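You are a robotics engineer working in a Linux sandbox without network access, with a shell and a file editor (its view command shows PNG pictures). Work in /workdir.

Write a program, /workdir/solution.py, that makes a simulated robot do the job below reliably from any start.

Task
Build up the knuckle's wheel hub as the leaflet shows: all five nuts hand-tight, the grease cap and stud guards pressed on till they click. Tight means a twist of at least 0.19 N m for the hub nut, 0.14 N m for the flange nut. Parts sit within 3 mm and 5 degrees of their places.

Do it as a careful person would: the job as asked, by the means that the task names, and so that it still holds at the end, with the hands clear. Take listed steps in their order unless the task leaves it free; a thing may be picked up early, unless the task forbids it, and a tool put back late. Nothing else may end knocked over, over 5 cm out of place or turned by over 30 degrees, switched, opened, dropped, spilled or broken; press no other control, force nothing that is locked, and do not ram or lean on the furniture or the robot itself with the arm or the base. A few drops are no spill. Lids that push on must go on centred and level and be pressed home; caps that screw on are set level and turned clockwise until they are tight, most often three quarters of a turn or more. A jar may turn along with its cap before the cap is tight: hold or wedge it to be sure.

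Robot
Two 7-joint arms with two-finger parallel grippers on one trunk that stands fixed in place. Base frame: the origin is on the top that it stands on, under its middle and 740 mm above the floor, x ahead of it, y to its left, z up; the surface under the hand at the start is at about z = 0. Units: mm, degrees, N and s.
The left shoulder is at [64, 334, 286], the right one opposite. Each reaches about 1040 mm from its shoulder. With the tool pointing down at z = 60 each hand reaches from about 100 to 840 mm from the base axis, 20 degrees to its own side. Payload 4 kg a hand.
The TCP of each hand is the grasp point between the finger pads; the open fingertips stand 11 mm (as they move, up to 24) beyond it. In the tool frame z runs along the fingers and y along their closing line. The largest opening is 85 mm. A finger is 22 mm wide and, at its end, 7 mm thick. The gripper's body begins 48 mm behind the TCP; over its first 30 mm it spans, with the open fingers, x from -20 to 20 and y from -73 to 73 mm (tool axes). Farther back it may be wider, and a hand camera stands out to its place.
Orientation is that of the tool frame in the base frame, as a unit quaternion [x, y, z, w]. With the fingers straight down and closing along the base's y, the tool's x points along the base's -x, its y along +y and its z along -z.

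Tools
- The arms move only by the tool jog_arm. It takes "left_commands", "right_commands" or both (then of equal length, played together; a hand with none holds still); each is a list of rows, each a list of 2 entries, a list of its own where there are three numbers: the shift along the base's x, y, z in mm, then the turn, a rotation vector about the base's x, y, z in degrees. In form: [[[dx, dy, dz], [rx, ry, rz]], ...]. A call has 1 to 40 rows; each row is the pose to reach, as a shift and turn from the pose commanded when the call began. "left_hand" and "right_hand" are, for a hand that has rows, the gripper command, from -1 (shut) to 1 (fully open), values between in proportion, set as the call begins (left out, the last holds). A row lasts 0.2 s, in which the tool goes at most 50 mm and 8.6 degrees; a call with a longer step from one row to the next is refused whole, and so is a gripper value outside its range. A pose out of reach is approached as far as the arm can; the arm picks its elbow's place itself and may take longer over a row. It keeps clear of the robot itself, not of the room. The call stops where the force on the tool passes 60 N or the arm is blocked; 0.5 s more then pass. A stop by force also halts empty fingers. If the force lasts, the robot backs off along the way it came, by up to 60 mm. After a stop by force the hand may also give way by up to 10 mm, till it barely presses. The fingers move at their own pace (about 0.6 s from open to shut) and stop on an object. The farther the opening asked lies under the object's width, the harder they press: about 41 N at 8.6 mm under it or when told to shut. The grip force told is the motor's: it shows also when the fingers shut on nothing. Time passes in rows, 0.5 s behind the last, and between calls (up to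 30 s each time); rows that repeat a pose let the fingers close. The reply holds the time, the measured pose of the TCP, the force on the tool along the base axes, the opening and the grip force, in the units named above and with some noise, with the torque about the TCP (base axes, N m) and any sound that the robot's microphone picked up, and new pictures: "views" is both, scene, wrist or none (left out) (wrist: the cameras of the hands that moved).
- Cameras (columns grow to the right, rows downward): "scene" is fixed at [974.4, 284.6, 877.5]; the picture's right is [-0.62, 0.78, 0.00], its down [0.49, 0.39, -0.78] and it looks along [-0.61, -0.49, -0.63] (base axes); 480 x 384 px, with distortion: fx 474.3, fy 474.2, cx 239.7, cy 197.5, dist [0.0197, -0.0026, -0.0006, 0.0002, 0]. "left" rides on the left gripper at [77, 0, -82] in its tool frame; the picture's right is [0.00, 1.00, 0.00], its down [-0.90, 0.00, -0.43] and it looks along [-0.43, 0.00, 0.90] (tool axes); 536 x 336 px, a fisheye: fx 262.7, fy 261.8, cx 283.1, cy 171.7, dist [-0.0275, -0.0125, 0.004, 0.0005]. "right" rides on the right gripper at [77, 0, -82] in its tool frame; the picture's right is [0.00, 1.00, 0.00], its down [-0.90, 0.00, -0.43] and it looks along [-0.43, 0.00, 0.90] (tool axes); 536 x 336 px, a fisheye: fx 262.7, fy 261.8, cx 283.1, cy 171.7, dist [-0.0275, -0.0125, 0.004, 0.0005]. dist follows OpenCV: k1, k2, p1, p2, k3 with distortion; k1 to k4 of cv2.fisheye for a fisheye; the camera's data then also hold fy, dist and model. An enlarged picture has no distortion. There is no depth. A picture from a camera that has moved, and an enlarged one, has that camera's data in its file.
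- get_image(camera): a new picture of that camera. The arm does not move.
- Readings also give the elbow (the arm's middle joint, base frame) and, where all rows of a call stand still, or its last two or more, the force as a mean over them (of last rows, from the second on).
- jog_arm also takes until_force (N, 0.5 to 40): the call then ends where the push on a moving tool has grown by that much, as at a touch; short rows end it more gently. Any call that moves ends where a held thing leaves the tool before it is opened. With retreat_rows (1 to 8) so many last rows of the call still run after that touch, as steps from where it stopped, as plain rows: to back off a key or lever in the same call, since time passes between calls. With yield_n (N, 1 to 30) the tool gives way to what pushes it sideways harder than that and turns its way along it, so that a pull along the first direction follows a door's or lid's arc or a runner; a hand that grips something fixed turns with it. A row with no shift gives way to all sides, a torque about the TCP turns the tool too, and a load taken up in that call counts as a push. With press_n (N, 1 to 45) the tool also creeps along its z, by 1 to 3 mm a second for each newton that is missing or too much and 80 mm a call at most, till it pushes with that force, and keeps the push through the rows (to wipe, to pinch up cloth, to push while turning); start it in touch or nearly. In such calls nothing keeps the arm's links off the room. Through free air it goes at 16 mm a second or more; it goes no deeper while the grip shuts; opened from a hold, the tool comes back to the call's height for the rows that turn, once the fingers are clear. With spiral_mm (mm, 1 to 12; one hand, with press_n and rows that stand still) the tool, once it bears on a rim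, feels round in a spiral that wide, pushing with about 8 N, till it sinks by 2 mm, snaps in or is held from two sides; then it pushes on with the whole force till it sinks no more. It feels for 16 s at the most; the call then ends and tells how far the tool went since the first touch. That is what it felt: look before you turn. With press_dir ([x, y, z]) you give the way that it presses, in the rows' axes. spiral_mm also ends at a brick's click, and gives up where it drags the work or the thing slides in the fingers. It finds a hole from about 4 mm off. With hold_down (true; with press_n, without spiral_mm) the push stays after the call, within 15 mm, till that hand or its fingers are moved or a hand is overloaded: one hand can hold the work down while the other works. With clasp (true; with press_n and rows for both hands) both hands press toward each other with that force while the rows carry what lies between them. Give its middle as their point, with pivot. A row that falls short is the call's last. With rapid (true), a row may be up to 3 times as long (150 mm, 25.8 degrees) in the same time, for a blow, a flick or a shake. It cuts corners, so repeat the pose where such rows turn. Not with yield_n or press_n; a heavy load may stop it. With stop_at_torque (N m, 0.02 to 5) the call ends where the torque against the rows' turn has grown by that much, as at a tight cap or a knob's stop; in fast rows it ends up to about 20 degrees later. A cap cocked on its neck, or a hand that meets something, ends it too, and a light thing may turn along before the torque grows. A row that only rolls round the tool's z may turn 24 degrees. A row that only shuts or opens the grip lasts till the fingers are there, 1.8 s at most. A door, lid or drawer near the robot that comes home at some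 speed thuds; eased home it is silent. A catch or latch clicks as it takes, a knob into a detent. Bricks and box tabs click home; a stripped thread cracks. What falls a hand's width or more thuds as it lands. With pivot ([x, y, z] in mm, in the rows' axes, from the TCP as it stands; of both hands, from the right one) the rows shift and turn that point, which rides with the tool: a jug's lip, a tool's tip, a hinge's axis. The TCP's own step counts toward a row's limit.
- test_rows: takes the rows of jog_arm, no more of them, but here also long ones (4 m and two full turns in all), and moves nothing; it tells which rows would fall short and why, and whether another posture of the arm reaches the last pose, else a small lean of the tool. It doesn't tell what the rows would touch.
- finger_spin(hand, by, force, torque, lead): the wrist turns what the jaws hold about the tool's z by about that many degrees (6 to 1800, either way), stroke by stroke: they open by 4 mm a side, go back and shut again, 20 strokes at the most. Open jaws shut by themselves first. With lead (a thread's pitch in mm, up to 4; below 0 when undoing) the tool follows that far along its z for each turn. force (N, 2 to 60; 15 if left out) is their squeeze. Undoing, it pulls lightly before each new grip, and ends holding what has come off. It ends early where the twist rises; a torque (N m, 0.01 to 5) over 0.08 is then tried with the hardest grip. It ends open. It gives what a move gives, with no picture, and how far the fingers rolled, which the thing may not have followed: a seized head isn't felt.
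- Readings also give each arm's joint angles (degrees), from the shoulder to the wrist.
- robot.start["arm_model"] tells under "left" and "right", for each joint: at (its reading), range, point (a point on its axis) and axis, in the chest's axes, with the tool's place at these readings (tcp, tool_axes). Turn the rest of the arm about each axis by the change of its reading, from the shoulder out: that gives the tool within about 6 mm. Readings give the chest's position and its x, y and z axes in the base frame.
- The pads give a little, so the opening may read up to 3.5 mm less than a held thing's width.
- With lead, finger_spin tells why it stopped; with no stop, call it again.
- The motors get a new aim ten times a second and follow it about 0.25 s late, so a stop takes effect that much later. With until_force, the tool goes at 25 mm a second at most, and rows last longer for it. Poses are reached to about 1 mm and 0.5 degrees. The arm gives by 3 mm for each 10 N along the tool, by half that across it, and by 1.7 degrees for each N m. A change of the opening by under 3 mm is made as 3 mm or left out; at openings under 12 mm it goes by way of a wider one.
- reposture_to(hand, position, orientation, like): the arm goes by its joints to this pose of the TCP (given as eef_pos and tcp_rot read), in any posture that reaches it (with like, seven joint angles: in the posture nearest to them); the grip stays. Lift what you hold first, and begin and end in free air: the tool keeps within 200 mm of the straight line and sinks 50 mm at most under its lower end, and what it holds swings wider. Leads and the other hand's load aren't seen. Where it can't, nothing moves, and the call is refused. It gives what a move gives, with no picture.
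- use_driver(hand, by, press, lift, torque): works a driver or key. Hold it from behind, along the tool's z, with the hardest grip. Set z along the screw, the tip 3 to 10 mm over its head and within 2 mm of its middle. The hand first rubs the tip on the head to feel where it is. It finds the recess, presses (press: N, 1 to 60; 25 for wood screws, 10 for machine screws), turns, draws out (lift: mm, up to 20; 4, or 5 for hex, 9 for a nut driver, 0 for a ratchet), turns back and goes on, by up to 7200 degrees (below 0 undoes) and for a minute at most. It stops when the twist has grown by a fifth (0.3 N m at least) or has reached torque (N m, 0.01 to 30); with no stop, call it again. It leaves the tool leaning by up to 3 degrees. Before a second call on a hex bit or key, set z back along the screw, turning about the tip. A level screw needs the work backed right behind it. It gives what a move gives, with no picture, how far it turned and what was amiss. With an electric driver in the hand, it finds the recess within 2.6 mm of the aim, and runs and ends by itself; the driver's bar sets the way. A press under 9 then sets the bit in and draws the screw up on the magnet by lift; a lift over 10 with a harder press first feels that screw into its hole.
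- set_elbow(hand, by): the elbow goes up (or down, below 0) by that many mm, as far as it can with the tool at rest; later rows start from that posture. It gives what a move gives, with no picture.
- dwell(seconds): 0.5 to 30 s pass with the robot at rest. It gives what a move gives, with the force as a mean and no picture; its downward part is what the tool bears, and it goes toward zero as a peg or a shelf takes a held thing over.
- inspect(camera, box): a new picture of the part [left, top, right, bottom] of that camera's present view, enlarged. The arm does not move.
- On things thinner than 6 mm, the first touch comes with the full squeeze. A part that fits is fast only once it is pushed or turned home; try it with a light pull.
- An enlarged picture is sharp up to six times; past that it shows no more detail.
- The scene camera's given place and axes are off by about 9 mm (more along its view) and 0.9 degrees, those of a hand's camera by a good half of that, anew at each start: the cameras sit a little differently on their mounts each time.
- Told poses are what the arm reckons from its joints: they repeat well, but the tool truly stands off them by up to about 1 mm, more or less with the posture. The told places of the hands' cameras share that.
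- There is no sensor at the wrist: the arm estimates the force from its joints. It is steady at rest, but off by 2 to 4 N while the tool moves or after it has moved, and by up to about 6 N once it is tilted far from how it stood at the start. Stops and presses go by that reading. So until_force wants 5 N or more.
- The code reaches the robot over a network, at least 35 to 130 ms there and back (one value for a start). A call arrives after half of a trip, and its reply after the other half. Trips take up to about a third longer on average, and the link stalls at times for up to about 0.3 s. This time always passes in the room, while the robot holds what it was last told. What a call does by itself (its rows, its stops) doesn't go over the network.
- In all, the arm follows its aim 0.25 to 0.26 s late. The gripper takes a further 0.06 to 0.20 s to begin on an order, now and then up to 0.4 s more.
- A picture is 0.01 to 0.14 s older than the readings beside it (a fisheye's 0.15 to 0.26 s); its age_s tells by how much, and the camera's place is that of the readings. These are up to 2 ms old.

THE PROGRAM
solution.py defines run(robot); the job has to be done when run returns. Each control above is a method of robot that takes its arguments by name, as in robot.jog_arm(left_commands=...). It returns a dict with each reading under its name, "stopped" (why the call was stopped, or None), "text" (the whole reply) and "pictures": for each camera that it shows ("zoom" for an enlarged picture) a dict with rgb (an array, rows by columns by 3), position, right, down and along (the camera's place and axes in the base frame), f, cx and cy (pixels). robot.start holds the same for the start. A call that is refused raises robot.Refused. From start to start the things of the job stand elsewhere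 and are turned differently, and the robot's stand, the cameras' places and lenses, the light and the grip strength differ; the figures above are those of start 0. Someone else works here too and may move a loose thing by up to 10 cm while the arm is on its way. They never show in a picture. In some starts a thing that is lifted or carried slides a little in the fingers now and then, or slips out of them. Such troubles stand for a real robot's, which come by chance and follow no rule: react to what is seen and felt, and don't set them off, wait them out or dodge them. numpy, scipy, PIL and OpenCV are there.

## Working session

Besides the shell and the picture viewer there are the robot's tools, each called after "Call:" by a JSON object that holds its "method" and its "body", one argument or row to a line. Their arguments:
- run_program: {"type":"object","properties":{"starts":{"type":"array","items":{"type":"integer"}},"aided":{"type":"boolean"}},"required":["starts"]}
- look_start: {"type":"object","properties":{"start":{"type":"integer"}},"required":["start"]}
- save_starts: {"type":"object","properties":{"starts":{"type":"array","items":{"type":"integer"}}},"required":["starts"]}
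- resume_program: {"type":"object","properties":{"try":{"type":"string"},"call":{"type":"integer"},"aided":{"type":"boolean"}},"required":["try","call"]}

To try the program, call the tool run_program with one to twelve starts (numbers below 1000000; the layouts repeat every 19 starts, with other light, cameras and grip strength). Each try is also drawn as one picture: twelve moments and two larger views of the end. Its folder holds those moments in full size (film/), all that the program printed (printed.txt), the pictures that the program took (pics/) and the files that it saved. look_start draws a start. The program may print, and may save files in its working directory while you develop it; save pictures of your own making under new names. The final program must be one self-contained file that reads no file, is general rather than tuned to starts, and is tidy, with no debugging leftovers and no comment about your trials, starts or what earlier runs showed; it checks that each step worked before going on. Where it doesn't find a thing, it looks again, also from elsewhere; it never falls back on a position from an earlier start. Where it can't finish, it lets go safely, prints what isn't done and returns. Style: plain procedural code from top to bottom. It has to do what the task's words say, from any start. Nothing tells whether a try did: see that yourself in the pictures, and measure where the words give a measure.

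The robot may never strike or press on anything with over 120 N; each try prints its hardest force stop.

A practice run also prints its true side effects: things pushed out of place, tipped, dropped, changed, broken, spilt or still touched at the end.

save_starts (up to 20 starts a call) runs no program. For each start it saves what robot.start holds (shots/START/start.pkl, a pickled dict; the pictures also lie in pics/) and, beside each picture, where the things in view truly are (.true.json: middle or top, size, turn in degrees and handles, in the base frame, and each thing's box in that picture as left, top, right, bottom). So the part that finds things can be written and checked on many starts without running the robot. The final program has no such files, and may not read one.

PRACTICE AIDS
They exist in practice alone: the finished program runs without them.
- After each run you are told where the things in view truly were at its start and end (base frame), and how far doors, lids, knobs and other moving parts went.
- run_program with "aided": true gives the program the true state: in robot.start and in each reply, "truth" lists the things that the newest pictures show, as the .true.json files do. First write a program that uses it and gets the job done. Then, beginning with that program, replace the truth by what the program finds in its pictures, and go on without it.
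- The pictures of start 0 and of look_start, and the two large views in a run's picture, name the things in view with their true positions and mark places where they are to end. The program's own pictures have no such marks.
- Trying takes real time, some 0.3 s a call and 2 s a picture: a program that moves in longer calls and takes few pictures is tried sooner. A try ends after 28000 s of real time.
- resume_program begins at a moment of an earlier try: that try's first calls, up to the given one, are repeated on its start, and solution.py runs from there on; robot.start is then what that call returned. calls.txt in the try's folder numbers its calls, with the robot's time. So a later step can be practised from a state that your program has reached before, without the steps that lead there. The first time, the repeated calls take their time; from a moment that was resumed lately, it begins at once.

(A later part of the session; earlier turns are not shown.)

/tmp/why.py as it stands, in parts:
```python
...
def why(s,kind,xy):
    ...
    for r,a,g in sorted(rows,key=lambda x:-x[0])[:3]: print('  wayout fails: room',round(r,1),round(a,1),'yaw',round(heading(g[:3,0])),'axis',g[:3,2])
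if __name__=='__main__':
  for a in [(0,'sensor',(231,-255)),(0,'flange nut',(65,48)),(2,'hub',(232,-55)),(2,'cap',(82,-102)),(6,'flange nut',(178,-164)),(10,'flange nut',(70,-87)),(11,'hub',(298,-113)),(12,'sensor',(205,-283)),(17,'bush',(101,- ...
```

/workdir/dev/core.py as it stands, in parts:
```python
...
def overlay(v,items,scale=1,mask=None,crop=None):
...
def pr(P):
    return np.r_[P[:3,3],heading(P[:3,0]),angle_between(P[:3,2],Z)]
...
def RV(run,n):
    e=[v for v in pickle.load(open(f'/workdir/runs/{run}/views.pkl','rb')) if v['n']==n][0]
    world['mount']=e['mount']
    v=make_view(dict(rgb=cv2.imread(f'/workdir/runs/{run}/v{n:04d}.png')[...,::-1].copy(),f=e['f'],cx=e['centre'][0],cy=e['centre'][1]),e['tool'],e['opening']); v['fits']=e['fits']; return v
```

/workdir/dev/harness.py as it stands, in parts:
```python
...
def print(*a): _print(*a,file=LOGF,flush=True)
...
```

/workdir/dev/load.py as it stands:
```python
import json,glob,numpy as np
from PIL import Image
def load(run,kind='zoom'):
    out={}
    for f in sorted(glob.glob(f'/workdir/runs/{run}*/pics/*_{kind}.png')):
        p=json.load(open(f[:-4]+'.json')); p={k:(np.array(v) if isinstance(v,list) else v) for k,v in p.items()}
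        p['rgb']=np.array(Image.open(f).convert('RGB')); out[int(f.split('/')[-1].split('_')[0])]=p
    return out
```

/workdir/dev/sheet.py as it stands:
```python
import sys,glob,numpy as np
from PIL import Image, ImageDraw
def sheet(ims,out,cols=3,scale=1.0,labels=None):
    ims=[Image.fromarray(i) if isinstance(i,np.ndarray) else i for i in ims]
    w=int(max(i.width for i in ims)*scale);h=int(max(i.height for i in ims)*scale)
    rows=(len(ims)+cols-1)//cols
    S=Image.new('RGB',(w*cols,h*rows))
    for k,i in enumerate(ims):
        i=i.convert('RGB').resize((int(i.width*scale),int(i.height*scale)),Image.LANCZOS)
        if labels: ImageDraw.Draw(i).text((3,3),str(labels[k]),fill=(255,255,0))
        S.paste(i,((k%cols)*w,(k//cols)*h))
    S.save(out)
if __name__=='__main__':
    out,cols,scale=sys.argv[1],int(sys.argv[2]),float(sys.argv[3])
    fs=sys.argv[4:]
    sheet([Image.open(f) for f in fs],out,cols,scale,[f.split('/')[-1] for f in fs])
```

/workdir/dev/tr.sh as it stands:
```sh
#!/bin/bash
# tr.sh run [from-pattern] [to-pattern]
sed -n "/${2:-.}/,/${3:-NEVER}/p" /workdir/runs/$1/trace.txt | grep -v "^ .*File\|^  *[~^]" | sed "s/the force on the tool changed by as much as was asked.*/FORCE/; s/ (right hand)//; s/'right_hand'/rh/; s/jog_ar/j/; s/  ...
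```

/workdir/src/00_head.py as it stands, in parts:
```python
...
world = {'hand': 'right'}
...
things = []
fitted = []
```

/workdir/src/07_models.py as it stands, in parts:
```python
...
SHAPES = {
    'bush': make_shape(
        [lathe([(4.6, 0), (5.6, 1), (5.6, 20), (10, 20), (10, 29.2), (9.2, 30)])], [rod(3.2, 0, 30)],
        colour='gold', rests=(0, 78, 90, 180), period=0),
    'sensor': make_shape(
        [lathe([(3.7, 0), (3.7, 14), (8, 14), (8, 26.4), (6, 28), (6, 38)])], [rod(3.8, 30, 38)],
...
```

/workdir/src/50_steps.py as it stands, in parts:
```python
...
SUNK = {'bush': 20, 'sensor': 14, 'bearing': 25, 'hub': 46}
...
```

```bash
cd /workdir; ls runs/021_start31 | grep -v "^v0" | head -30; grep -n "^ *15[5-8]\b" runs/021_start31/calls.txt | cut -c1-300; dev/tr.sh 021_start31 "^156 " "step 4" | cut -c1-150 | head -12;  dev/tr.sh 021_start30 "step 10" "no way" | grep -v "repost\|look" | cut -c1-170 | uniq | head -50
```

```text
calls.txt
cp00.pkl
cp01.pkl
cp02.pkl
cp03.pkl
cp04.pkl
cp05.pkl
cp06.pkl
cp07.pkl
cp08.pkl
cp09.pkl
cp10.pkl
film
film.png
pics
printed.txt
solution.py
trace.txt
views.pkl
155:155 327.7 s inspect
156:156 333.7 s jog_arm
157:157 339.2 s jog_arm
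158:158 341.5 s jog_arm
156 j 23 t334 [205. -425.2 343.9] F [-0.6 -1.6 -1.4] op 3.6 39 q3 -20 stopped in row 23: the arm was blocked
Going on after trouble with the shield: stopped in row 23: the arm was blocked; the commanded pose is now the measured one
157 j 22 t339 [195.6 -725.3 58.2] F [-0.6 0. -0.7] op 3.6 39 q3 5 
158 j 8 {'until_force': 8} t342 [196.3 -725.6 35.4] F [-0.9 0.9 1.9] op 3.2 38 q3 5 stopped in row 8: FORCE
159 j 1 {rh: -0.74} t343 [196.4 -725.7 35.3] F [-0.7 0.8 1.3] op 10.8 0 q3 5 
160 j 20 t347 [218.6 -741.2 430.4] F [-0.5 0.3 0.5] op 10.8 0 q3 7 
161 repost 0 t350 [368.6 -531.1 430.2] F [-0.4 -0.4 0.3] op 10.8 0 q3 -1 
162 repost 0 t352 [355. -316.8 430.] F [-0.4 -0.6 0.3] op 10.8 0 q3 -1 
163 j 4 t353 [301.9 -317.2 345.2] F [0.7 -1.1 1.2] op 10.8 0 q3 -1 
164 look
 ONSEAT shield None q 0.32
 PICK shield [244.5 -640.4 6.7] yaw 110.3 axis [-0. -0.] tilt 0 slant 0 askew 0
=== step 10 call 399 wall 1510 hub
400 j 3 t1442 [375.7 -303.1 430.5] F [-0.8 0.5 -0.5] op 65.6 0 q3 -10 
 PICK hub [296.7 -112.3 14.1] yaw -130.9 axis [-38.2 -24.4] tilt 52 slant 39 askew 90
402 j 18 {rh: 0.32} t1451 [290.8 -63.1 105.7] F [-2. 0.4 1.2] op 55.6 0 q3 0 
 TRUTH wheel hub [273.0, -127.0, 36.0] 49.0 54 [-29.0, 101.0]
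404 j 6 t1455 [285.6 -103.8 64.8] F [-5. 24.5 21.3] op 66.4 24 q3 0 
405 j 2 t1456 [288.1 -122.4 48.8] F [-1. 15.3 5.7] op 76.8 13 q3 1 
406 j 2 t1457 [287.4 -120.8 54.8] F [3.2 5.6 4.1] op 68.0 14 q3 1 
407 j 3 {'until_force': 14} t1458 [288. -119.1 53.5] F [-0.9 2.4 4.2] op 64.8 12 q3 1 stopped in row 2: FORCE
Going on after trouble with the hub: the fingers touched something at the hub
408 j 23 t1459 [285.8 -90.4 78.5] F [-1.4 1.5 -0.9] op 57.2 0 q3 0 stopped in row 4: the held thing left the tool
Going on after trouble with the hub: stopped in row 4: the held thing left the tool; the commanded pose is now the measured one
409 j 20 t1464 [366.9 26.2 430.6] F [-1.6 2.1 0.5] op 55.6 0 q3 -2 
410 j 7 t1466 [314.1 -11.6 430.5] F [-0.9 0. 1.2] op 55.6 0 q3 -11 
411 j 4 t1467 [299.7 -89.5 359.] F [-1.9 1.7 0.5] op 55.6 0 q3 -10 
 TRUTH wheel hub [261.0, -128.0, 36.0] 31.0 51 [-27.0, 99.0]
 NEW hub [287.2 -117.5 13.8] tilt 51 s 1.37
413 j 3 t1471 [313.8 -11. 430.] F [-1. 0.2 -0.1] op 55.6 0 q3 -12 
414 j 2 t1472 [318.3 41. 430.7] F [-1.6 -0.1 -0.3] op 55.6 0 q3 -11 
415 j 4 t1474 [318.6 -39.1 342.8] F [-0.3 0.8 0.9] op 55.6 0 q3 -10 
 TRUTH wheel hub [261.0, -128.0, 36.0] 31.0 51 [-27.0, 99.0]
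417 j 3 t1478 [317.8 41.1 430.3] F [-1.7 0.3 1.6] op 55.6 0 q3 -12 
419 j 4 t1483 [300.1 -89.6 359.2] F [-1. 1.3 0.] op 55.6 0 q3 1 
 TRUTH wheel hub [261.0, -128.0, 36.0] 31.0 51 [-27.0, 99.0]
421 j 3 t1486 [352.6 -81.2 430.7] F [-0.8 0.1 -0.2] op 55.6 0 q3 2 
 PICK guard [195.4 -150.3 0.1] yaw 0.0 axis [0. 0.] tilt 0 slant 10 askew 10
422 j 6 t1491 [235. -110.5 429.7] F [-0.7 0.9 0.9] op 55.6 0 q3 -5 
423 j 15 {rh: -0.36} t1494 [203.5 -142. 130.2] F [-0.4 0.7 1.9] op 26.8 0 q3 -8 
 TRUTH wheel hub [261.0, -128.0, 36.0] 31.0 51 [-27.0, 99.0]
425 j 7 t1498 [195.6 -145.2 51.9] F [-0.9 -0.2 1.] op 26.8 0 q3 1 
426 j 3 {'until_force': 14} t1499 [195.3 -147.3 32.] F [-1.2 0.5 1.5] op 26.8 0 q3 3 
427 j 1 {rh: -1.0} t1500 [195.3 -147.1 32.] F [-1.3 0.6 1.] op 16.8 31 q3 2 
428 j 3 t1501 [195.2 -146. 61.1] F [-1.6 -0.2 0.1] op 16.8 31 q3 0 
 TRUTH wheel hub [261.0, -128.0, 36.0] 31.0 51 [-27.0, 99.0]
 INHAND guard shift [-0.7 -0.1 -1.1] turn [-0.1 2.5 0.3] rel [-117.4 148. 31.6] yaw 4.2 axis [-9.3 8.2] q 0.75
430 j 20 t1507 [312.3 141.7 59.9] F [0. 1.2 1.2] op 16.8 31 q3 -6 
431 j 8 {'until_force': 8} t1509 [313. 141. 30.9] F [-1. -0.6 6.4] op 16.8 31 q3 -6 
432 j 1 {rh: -0.41} t1511 [313. 140.9 30.8] F [-0.6 0.5 0.4] op 24.8 0 q3 -6 
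433 j 22 t1516 [298. 74.9 428.] F [-0.4 1.3 0.1] op 24.8 0 q3 -6 
 PICK guard [403.1 -60.9 -0.2] yaw -0.8 axis [0. 0.] tilt 0 slant 0 askew 0
434 j 5 t1518 [403. -61.2 430.1] F [-0.8 0.6 -0.3] op 24.8 0 q3 -5 
435 j 15 {rh: -0.36} t1522 [403.1 -60.1 121.9] F [-0.4 -0.2 1.5] op 28.0 0 q3 -4 
 TRUTH wheel hub [261.0, -128.0, 36.0] 31.0 51 [-27.0, 99.0]
437 j 5 t1525 [402.4 -60. 49.5] F [-0.3 -0.4 0.6] op 28.0 0 q3 -3 
438 j 3 {'until_force': 14} t1526 [403.4 -60.1 29.3] F [-1. -0.5 0.3] op 28.0 0 q3 -3 
439 j 1 {rh: -1.0} t1527 [403.4 -60.2 29.3] F [-1. -0.5 0.4] op 16.8 30 q3 -3 
440 j 3 t1528 [402.7 -59.7 58.7] F [-0.8 1.3 1.] op 16.8 31 q3 -4 
 TRUTH wheel hub [261.0, -128.0, 36.0] 31.0 51 [-27.0, 99.0]
 INHAND guard shift [-1.6 -0.1 1.7] turn [0. 3. -0.1] rel [86. 238.6 29.7] yaw -0.8 axis [-2.2 -2.1] q 0.76
442 j 6 t1531 [436.5 -57.7 58.9] F [-0.1 0. 0.3] op 16.8 30 q3 -7 
```

```bash
cd /workdir; dev/tr.sh 021_start21 "step 12" "step 13" | grep -v "repost\|look" | cut -c1-190 | awk '/TRUTH/{if($0==p)next;p=$0}1' | grep -n "" | grep "TRUTH\|PICK\|INHAND\|NEW\|Going\|thud\|ONSEAT\|until" | head -40;  dev/tr.sh 021_start21 "step 15" "no way" | grep "TRUTH\|PICK\|NEW\|GONE\|Going\|thud\|step" | uniq | cut -c1-150
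```

```text
3: PICK hub nut [48.4 81.5 -0.5] yaw 37.2 axis [-0. 0.] tilt 0 slant 20 askew 20
6:446 j 3 {'until_force': 14} t1490 [49.7 84.6 27.] F [-0.6 1.4 0.2] op 35.9 0 q3 -10 
9:Going on after trouble with the hub nut: the hub nut has slipped out
11:Going on after trouble with the hub nut: stopped in row 1: the held thing left the tool; the commanded pose is now the measured one
15: NEW hub nut [46.1 81.1 -0.5] tilt 0 s 1.87
16: PICK hub nut [46.1 81.1 -0.5] yaw 20.0 axis [0. -0.] tilt 0 slant 20 askew 20
21:459 j 3 {'until_force': 14} t1514 [49.8 84.4 26.6] F [-0.8 -0.1 0.2] op 35.9 0 q3 -11 
24: INHAND hub nut shift [-2.5 0.1 -0.2] turn [-0. -0.7 -0.2] rel [-271. 277.9 30.6] yaw 19.4 axis [0.5 0.5] q 0.65
25:463 j 26 t1521 [255.9 -116.3 314.9] F [-1.7 0.7 -1.7] op 0.0 18 q3 7 heard: thud | stopped in row 21: the held thing left the tool
26:Going on after trouble with the hub nut: stopped in row 21: the held thing left the tool; the commanded pose is now the measured one
29: ONSEAT hub nut None q 0.25
32: NEW hub nut [202.9 -90.5 9.] tilt 0 s 1.76
33: PICK hub nut [202.9 -90.5 9.] yaw 23.8 axis [0. -0.] tilt 0 slant 10 askew 10
38:477 j 3 {'until_force': 14} t1546 [203.6 -89.3 41.7] F [0.2 1.3 -0.5] op 35.9 0 q3 -4 
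41: INHAND hub nut shift [-1.4 0.1 -0.9] turn [-0.2 -1.2 -0.7] rel [-109.9 109.1 37.7] yaw 26.3 axis [-0.2 0.5] q 0.60
43: TRUTH hub nut [315.0, -197.0, 309.0] -121.0 1 [302.0, 316.0]
44: INHAND hub nut shift [0.1 0. -0.1] turn [0. 1.5 -0.1] rel [0.3 -0.2 300.5] yaw 0.2 axis [-0. -1.1] q 0.66
47:485 j 4 {'until_force': 10} t1558 [313.9 -197.4 322.6] F [-0.3 1.9 0.8] op 24.1 23 q3 0 stopped in row 4: FORCE
48: TRUTH hub nut [314.0, -197.0, 297.0] -120.0 1 [290.0, 304.0]
49: INHAND hub nut shift [-0.1 0. -0.] turn [-0.1 -0.5 -0.1] rel [-0.3 -0.4 289.3] yaw 0.3 axis [-0.3 0.8] q 0.66
51:488 j 5 t1560 [315. -150.1 430.1] F [-0.5 -0.8 -1.7] op 34.4 0 q3 1 heard: thud
54: ONSEAT hub nut None q 0.29
65: NEW hub nut [246.2 130.6 -0.] tilt 0 s 1.79
66: PICK hub nut [246.2 130.6 -0.] yaw 31.5 axis [-0. 0.] tilt 0 slant 0 askew 0
70:513 j 3 {'until_force': 14} t1602 [245.8 130.6 24.6] F [-0.8 0. -0.1] op 37.4 0 q3 -3 
73: INHAND hub nut shift [-1.8 0.1 -1.4] turn [0.1 -1. -0.6] rel [-70.9 328. 29.1] yaw 34.2 axis [0.5 0.9] q 0.70
75: TRUTH hub nut [316.0, -199.0, 308.0] 164.0 1 [301.0, 315.0]
76: INHAND hub nut shift [-0. 0. 0.] turn [0.1 -0.2 -0.4] rel [-0.1 0.1 300.4] yaw -14.6 axis [0.3 0.4] q 0.73
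78:520 j 4 {'until_force': 10} t1613 [314.9 -200.2 312.3] F [-3.3 -0.5 4.9] op 24.1 23 q3 18 
79: TRUTH hub nut [315.0, -200.0, 294.0] 164.0 0 [288.0, 301.0]
80: INHAND hub nut shift [-0.4 0.1 -0.2] turn [0.1 -0.8 1.3] rel [-1.4 -0.4 286.9] yaw -16.3 axis [0.7 -0.2] q 0.68
84: ONSEAT hub nut ('[-2.5 -0.3 287.4] yaw -16.1 axis [-0.1 -0.1]', array([8.4, 2.5, 0.1])) q 0.71
89:531 j 4 {'until_force': 12} t1626 [314.3 -200.1 315.7] F [-1.5 -0.2 -0.1] op 34.4 0 q3 0 
96: TRUTH hub nut [315.0, -200.0, 285.0] 146.0 0 [279.0, 292.0]
97: ONSEAT hub nut ('[-2.4 0.7 278.7] yaw 25.4 axis [1.9 -0.2]', array([-0.3, 2.5, 1.9])) q 0.70
=== step 15 call 583 wall 2239 guard
 PICK guard [260.8 151.4 2.4] yaw -0.1 axis [-0. -0.1] tilt 0 slant 0 askew 0
593 j 20 t1923 [271.8 -34.2 260.8] F [-0.7 0. -1.5] op 0.0 18 q3 6 heard: thud | stopped in row 13: the held thing left the tool
Going on after trouble with the guard: stopped in row 13: the held thing left the tool; the commanded pose is now the measured one
 NEW guard [267.3 75.4 8.3] tilt 89 s 1.73
 PICK guard [456.6 103.1 0.] yaw 0.0 axis [0. 0.] tilt 0 slant 0 askew 0
Going on after trouble with the guard: the guard is not in the fingers
 NEW guard [494.3 173.5 0.1] tilt 0 s 1.70
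 PICK guard [432.2 -76.4 -0.1] yaw -0.3 axis [0. 0.] tilt 0 slant 5 askew 5
 TRUTH stud guard [278.0, -166.0, 304.0] -162.0 9 [289.0, 318.0]
 TRUTH stud guard [279.0, -165.0, 292.0] -162.0 9 [278.0, 307.0]
 TRUTH stud guard [280.0, -165.0, 278.0] -162.0 1 [265.0, 291.0]
 TRUTH stud guard [280.0, -165.0, 278.0] -163.0 0 [266.0, 291.0]
=== step 16 call 645 wall 2517 guard
 PICK guard [494.3 173.5 0.1] yaw 0.0 axis [-0. -0.] tilt 0 slant 0 askew 0
 TRUTH stud guard [280.0, -235.0, 307.0] 13.0 3 [293.0, 320.0]
 TRUTH stud guard [280.0, -234.0, 280.0] 13.0 2 [266.0, 293.0]
 TRUTH stud guard [281.0, -235.0, 280.0] 12.0 1 [267.0, 292.0]
 TRUTH stud guard [281.0, -234.0, 280.0] 11.0 0 [267.0, 292.0]
=== step 17 call 669 wall 2669 guard
Going on after trouble with the guard: there is no way to grasp the guard
```

```bash
cd /workdir; export OMP_NUM_THREADS=1 OPENBLAS_NUM_THREADS=1; grep -h "spiral" runs/021_*/trace.txt runs/020_start2{1,2}/trace.txt | sed 's/.*the right tool went/went/; s/stopped in row . (right hand)://' | cut -c1-220 | sed 's/went since the first touch: //' | awk -F'|' '{c[$2]++; e[$2]=e[$2] $1} END{for(k in c) print c[k],k,substr(e[k],1,200)}'; cat > /tmp/cp.py <<'EOF'
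exec(open('/tmp/why.py').read().replace("__name__=='__main__'","False"))
def load_cp(run,k):
    s=pickle.load(open(f'/workdir/runs/{run}/cp{k:02d}.pkl','rb')); world.update(s['world']); things[:]=s['things']; fitted[:]=s['fitted']
def why2(t):
    global upto
    upto=lambda *a:(t,None); why('',t['kind'],(0,0))
EOF
python3 - <<'EOF'
exec(open('/tmp/cp.py').read())
load_cp('021_start21',17)
for t in things: print(t['kind'],pr(t['pose']),t['pose'][:3,2])
why2([t for t in things if t['kind']=='guard'][0])
EOF
```

```text
16  [-1.6, -1.6, -0.2][0.0, 0.2, -0.1][2.3, -7.7, -4.2][-0.2, 0.7, -0.2][-0.3, 1.4, -0.4][2.4, -0.6, -0.6][-0.8, -0.5, -0.1][-4.1, 3.4, -1.3][-0.1, 0.3, -0.5][-4.1, 1.7, -2.4][-4.7, 1.5, 0.4][-2.9, -1.8, 
1  heard: snap  [2.3, 0.3, -14.3] 
32   it sank and bears again, or is held from two sides [2.5, -6.0, -8.0] [-1.1, -0.2, -3.6] [-2.4, -0.7, 0.0] [0.5, -0.4, -0.1] [2.7, -6.6, -10.5] [-0.7, -1.9, -0.1] [-0.7, -1.9, 0.1] [-1.0, -1.9, 0.1] [1.0, 0.6, 0.1] [-4.6, -1.4, -27.1] [-2.8, -0.2, -26.
hub holder [216.07  35.21  -0.89  -0.08   0.04] [0. 0. 1.]
rack [325.45  66.18  -0.46  -0.18   0.04] [-0. -0.  1.]
washer rest [221.82 186.03  11.02  -0.17   0.01] [-0. -0.  1.]
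guard [ 267.34   75.39    8.3  -101.98   88.89] [-0.21 -0.98  0.02]
==  guard [ 267.34   75.39    8.3  -101.98   88.89]
[('joints', 33), (('hub holder[216  35]',), 17), (('hub holder[216  35]', 'rack[325  66]'), 3), ('own', 1)]
```

```bash
cd /workdir; export OMP_NUM_THREADS=1 OPENBLAS_NUM_THREADS=1; cat dev/pics.py; for s in 21 24; do grep -B4 "ONSEAT hub (\|ONSEAT washer\|ONSEAT hub nut None" runs/021_start$s/trace.txt | grep "look\|ONSEAT" | cut -c1-100 | head -12; done
```

```text
exec(open('/workdir/dev/core.py').read())
run=sys.argv[1]; ims=[]; ns=list(map(int,sys.argv[2:]))
for n in ns:
    v=RV(run,n); ims.append(overlay(v,[(dict(SHAPES[k],sunk=-1),b) for k,a,b in v['fits']],1))
sheet(ims,'/tmp/s.png',min(3,len(ims)),.75 if len(ims)>2 else 1,ns)
359 look
   ONSEAT hub ('[ -1.9   0.5 214.4] yaw 0.0 axis [1.3 0.6]', array([2.4, 1.9, 1.4])) q 0.59
440 look
   ONSEAT washer ('[ -1.8  -0.  275. ] yaw -0.0 axis [-0.9 -0.8]', array([-1. ,  1.8,  1.2])) q 0.62
467 look
   ONSEAT hub nut None q 0.25
491 look
   ONSEAT hub nut None q 0.29
541 look
   ONSEAT hub ('[ -1.3   1.3 214.8] yaw 0.3 axis [ 0.5 -0.1]', array([2.8, 1.8, 0.6])) q 0.58
325 look
   ONSEAT hub ('[ -0.2  -0.2 215.7] yaw -0.0 axis [0.1 0.2]', array([3.7, 0.3, 0.2])) q 0.60
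343 look
   ONSEAT hub ('[ -0.3   0.2 215.4] yaw 0.0 axis [0.3 0.1]', array([3.4, 0.4, 0.3])) q 0.60
441 look
   ONSEAT washer ('[  2.2   0.4 281. ] yaw 0.1 axis [1.3 0.1]', array([5. , 2.2, 1.3])) q 0.50
453 look
   ONSEAT washer ('[  1.7   0.4 278.4] yaw 0.0 axis [-1.1  0.6]', array([2.4, 1.7, 1.2])) q 0.49
472 look
   ONSEAT hub nut None q 0.29
576 look
   ONSEAT hub nut None q 0.30
```

```bash
cd /workdir; export OMP_NUM_THREADS=1 OPENBLAS_NUM_THREADS=1; python3 - <<'EOF'
exec(open('/workdir/dev/core.py').read())
ims=[]
for run,n in (('021_start24',343),('021_start24',453),('021_start21',440),('021_start24',472)):
    v=RV(run,n); ims.append(cv2.resize(overlay(v,[(dict(SHAPES[k],sunk=SUNK.get(k,-1)),b) for k,a,b in v['fits']],2),(720,720),interpolation=cv2.INTER_AREA))
cv2.imwrite('/tmp/s.png',np.vstack([np.hstack(ims[:2]),np.hstack(ims[2:])])[...,::-1])
EOF
```

```text
(no output)
```

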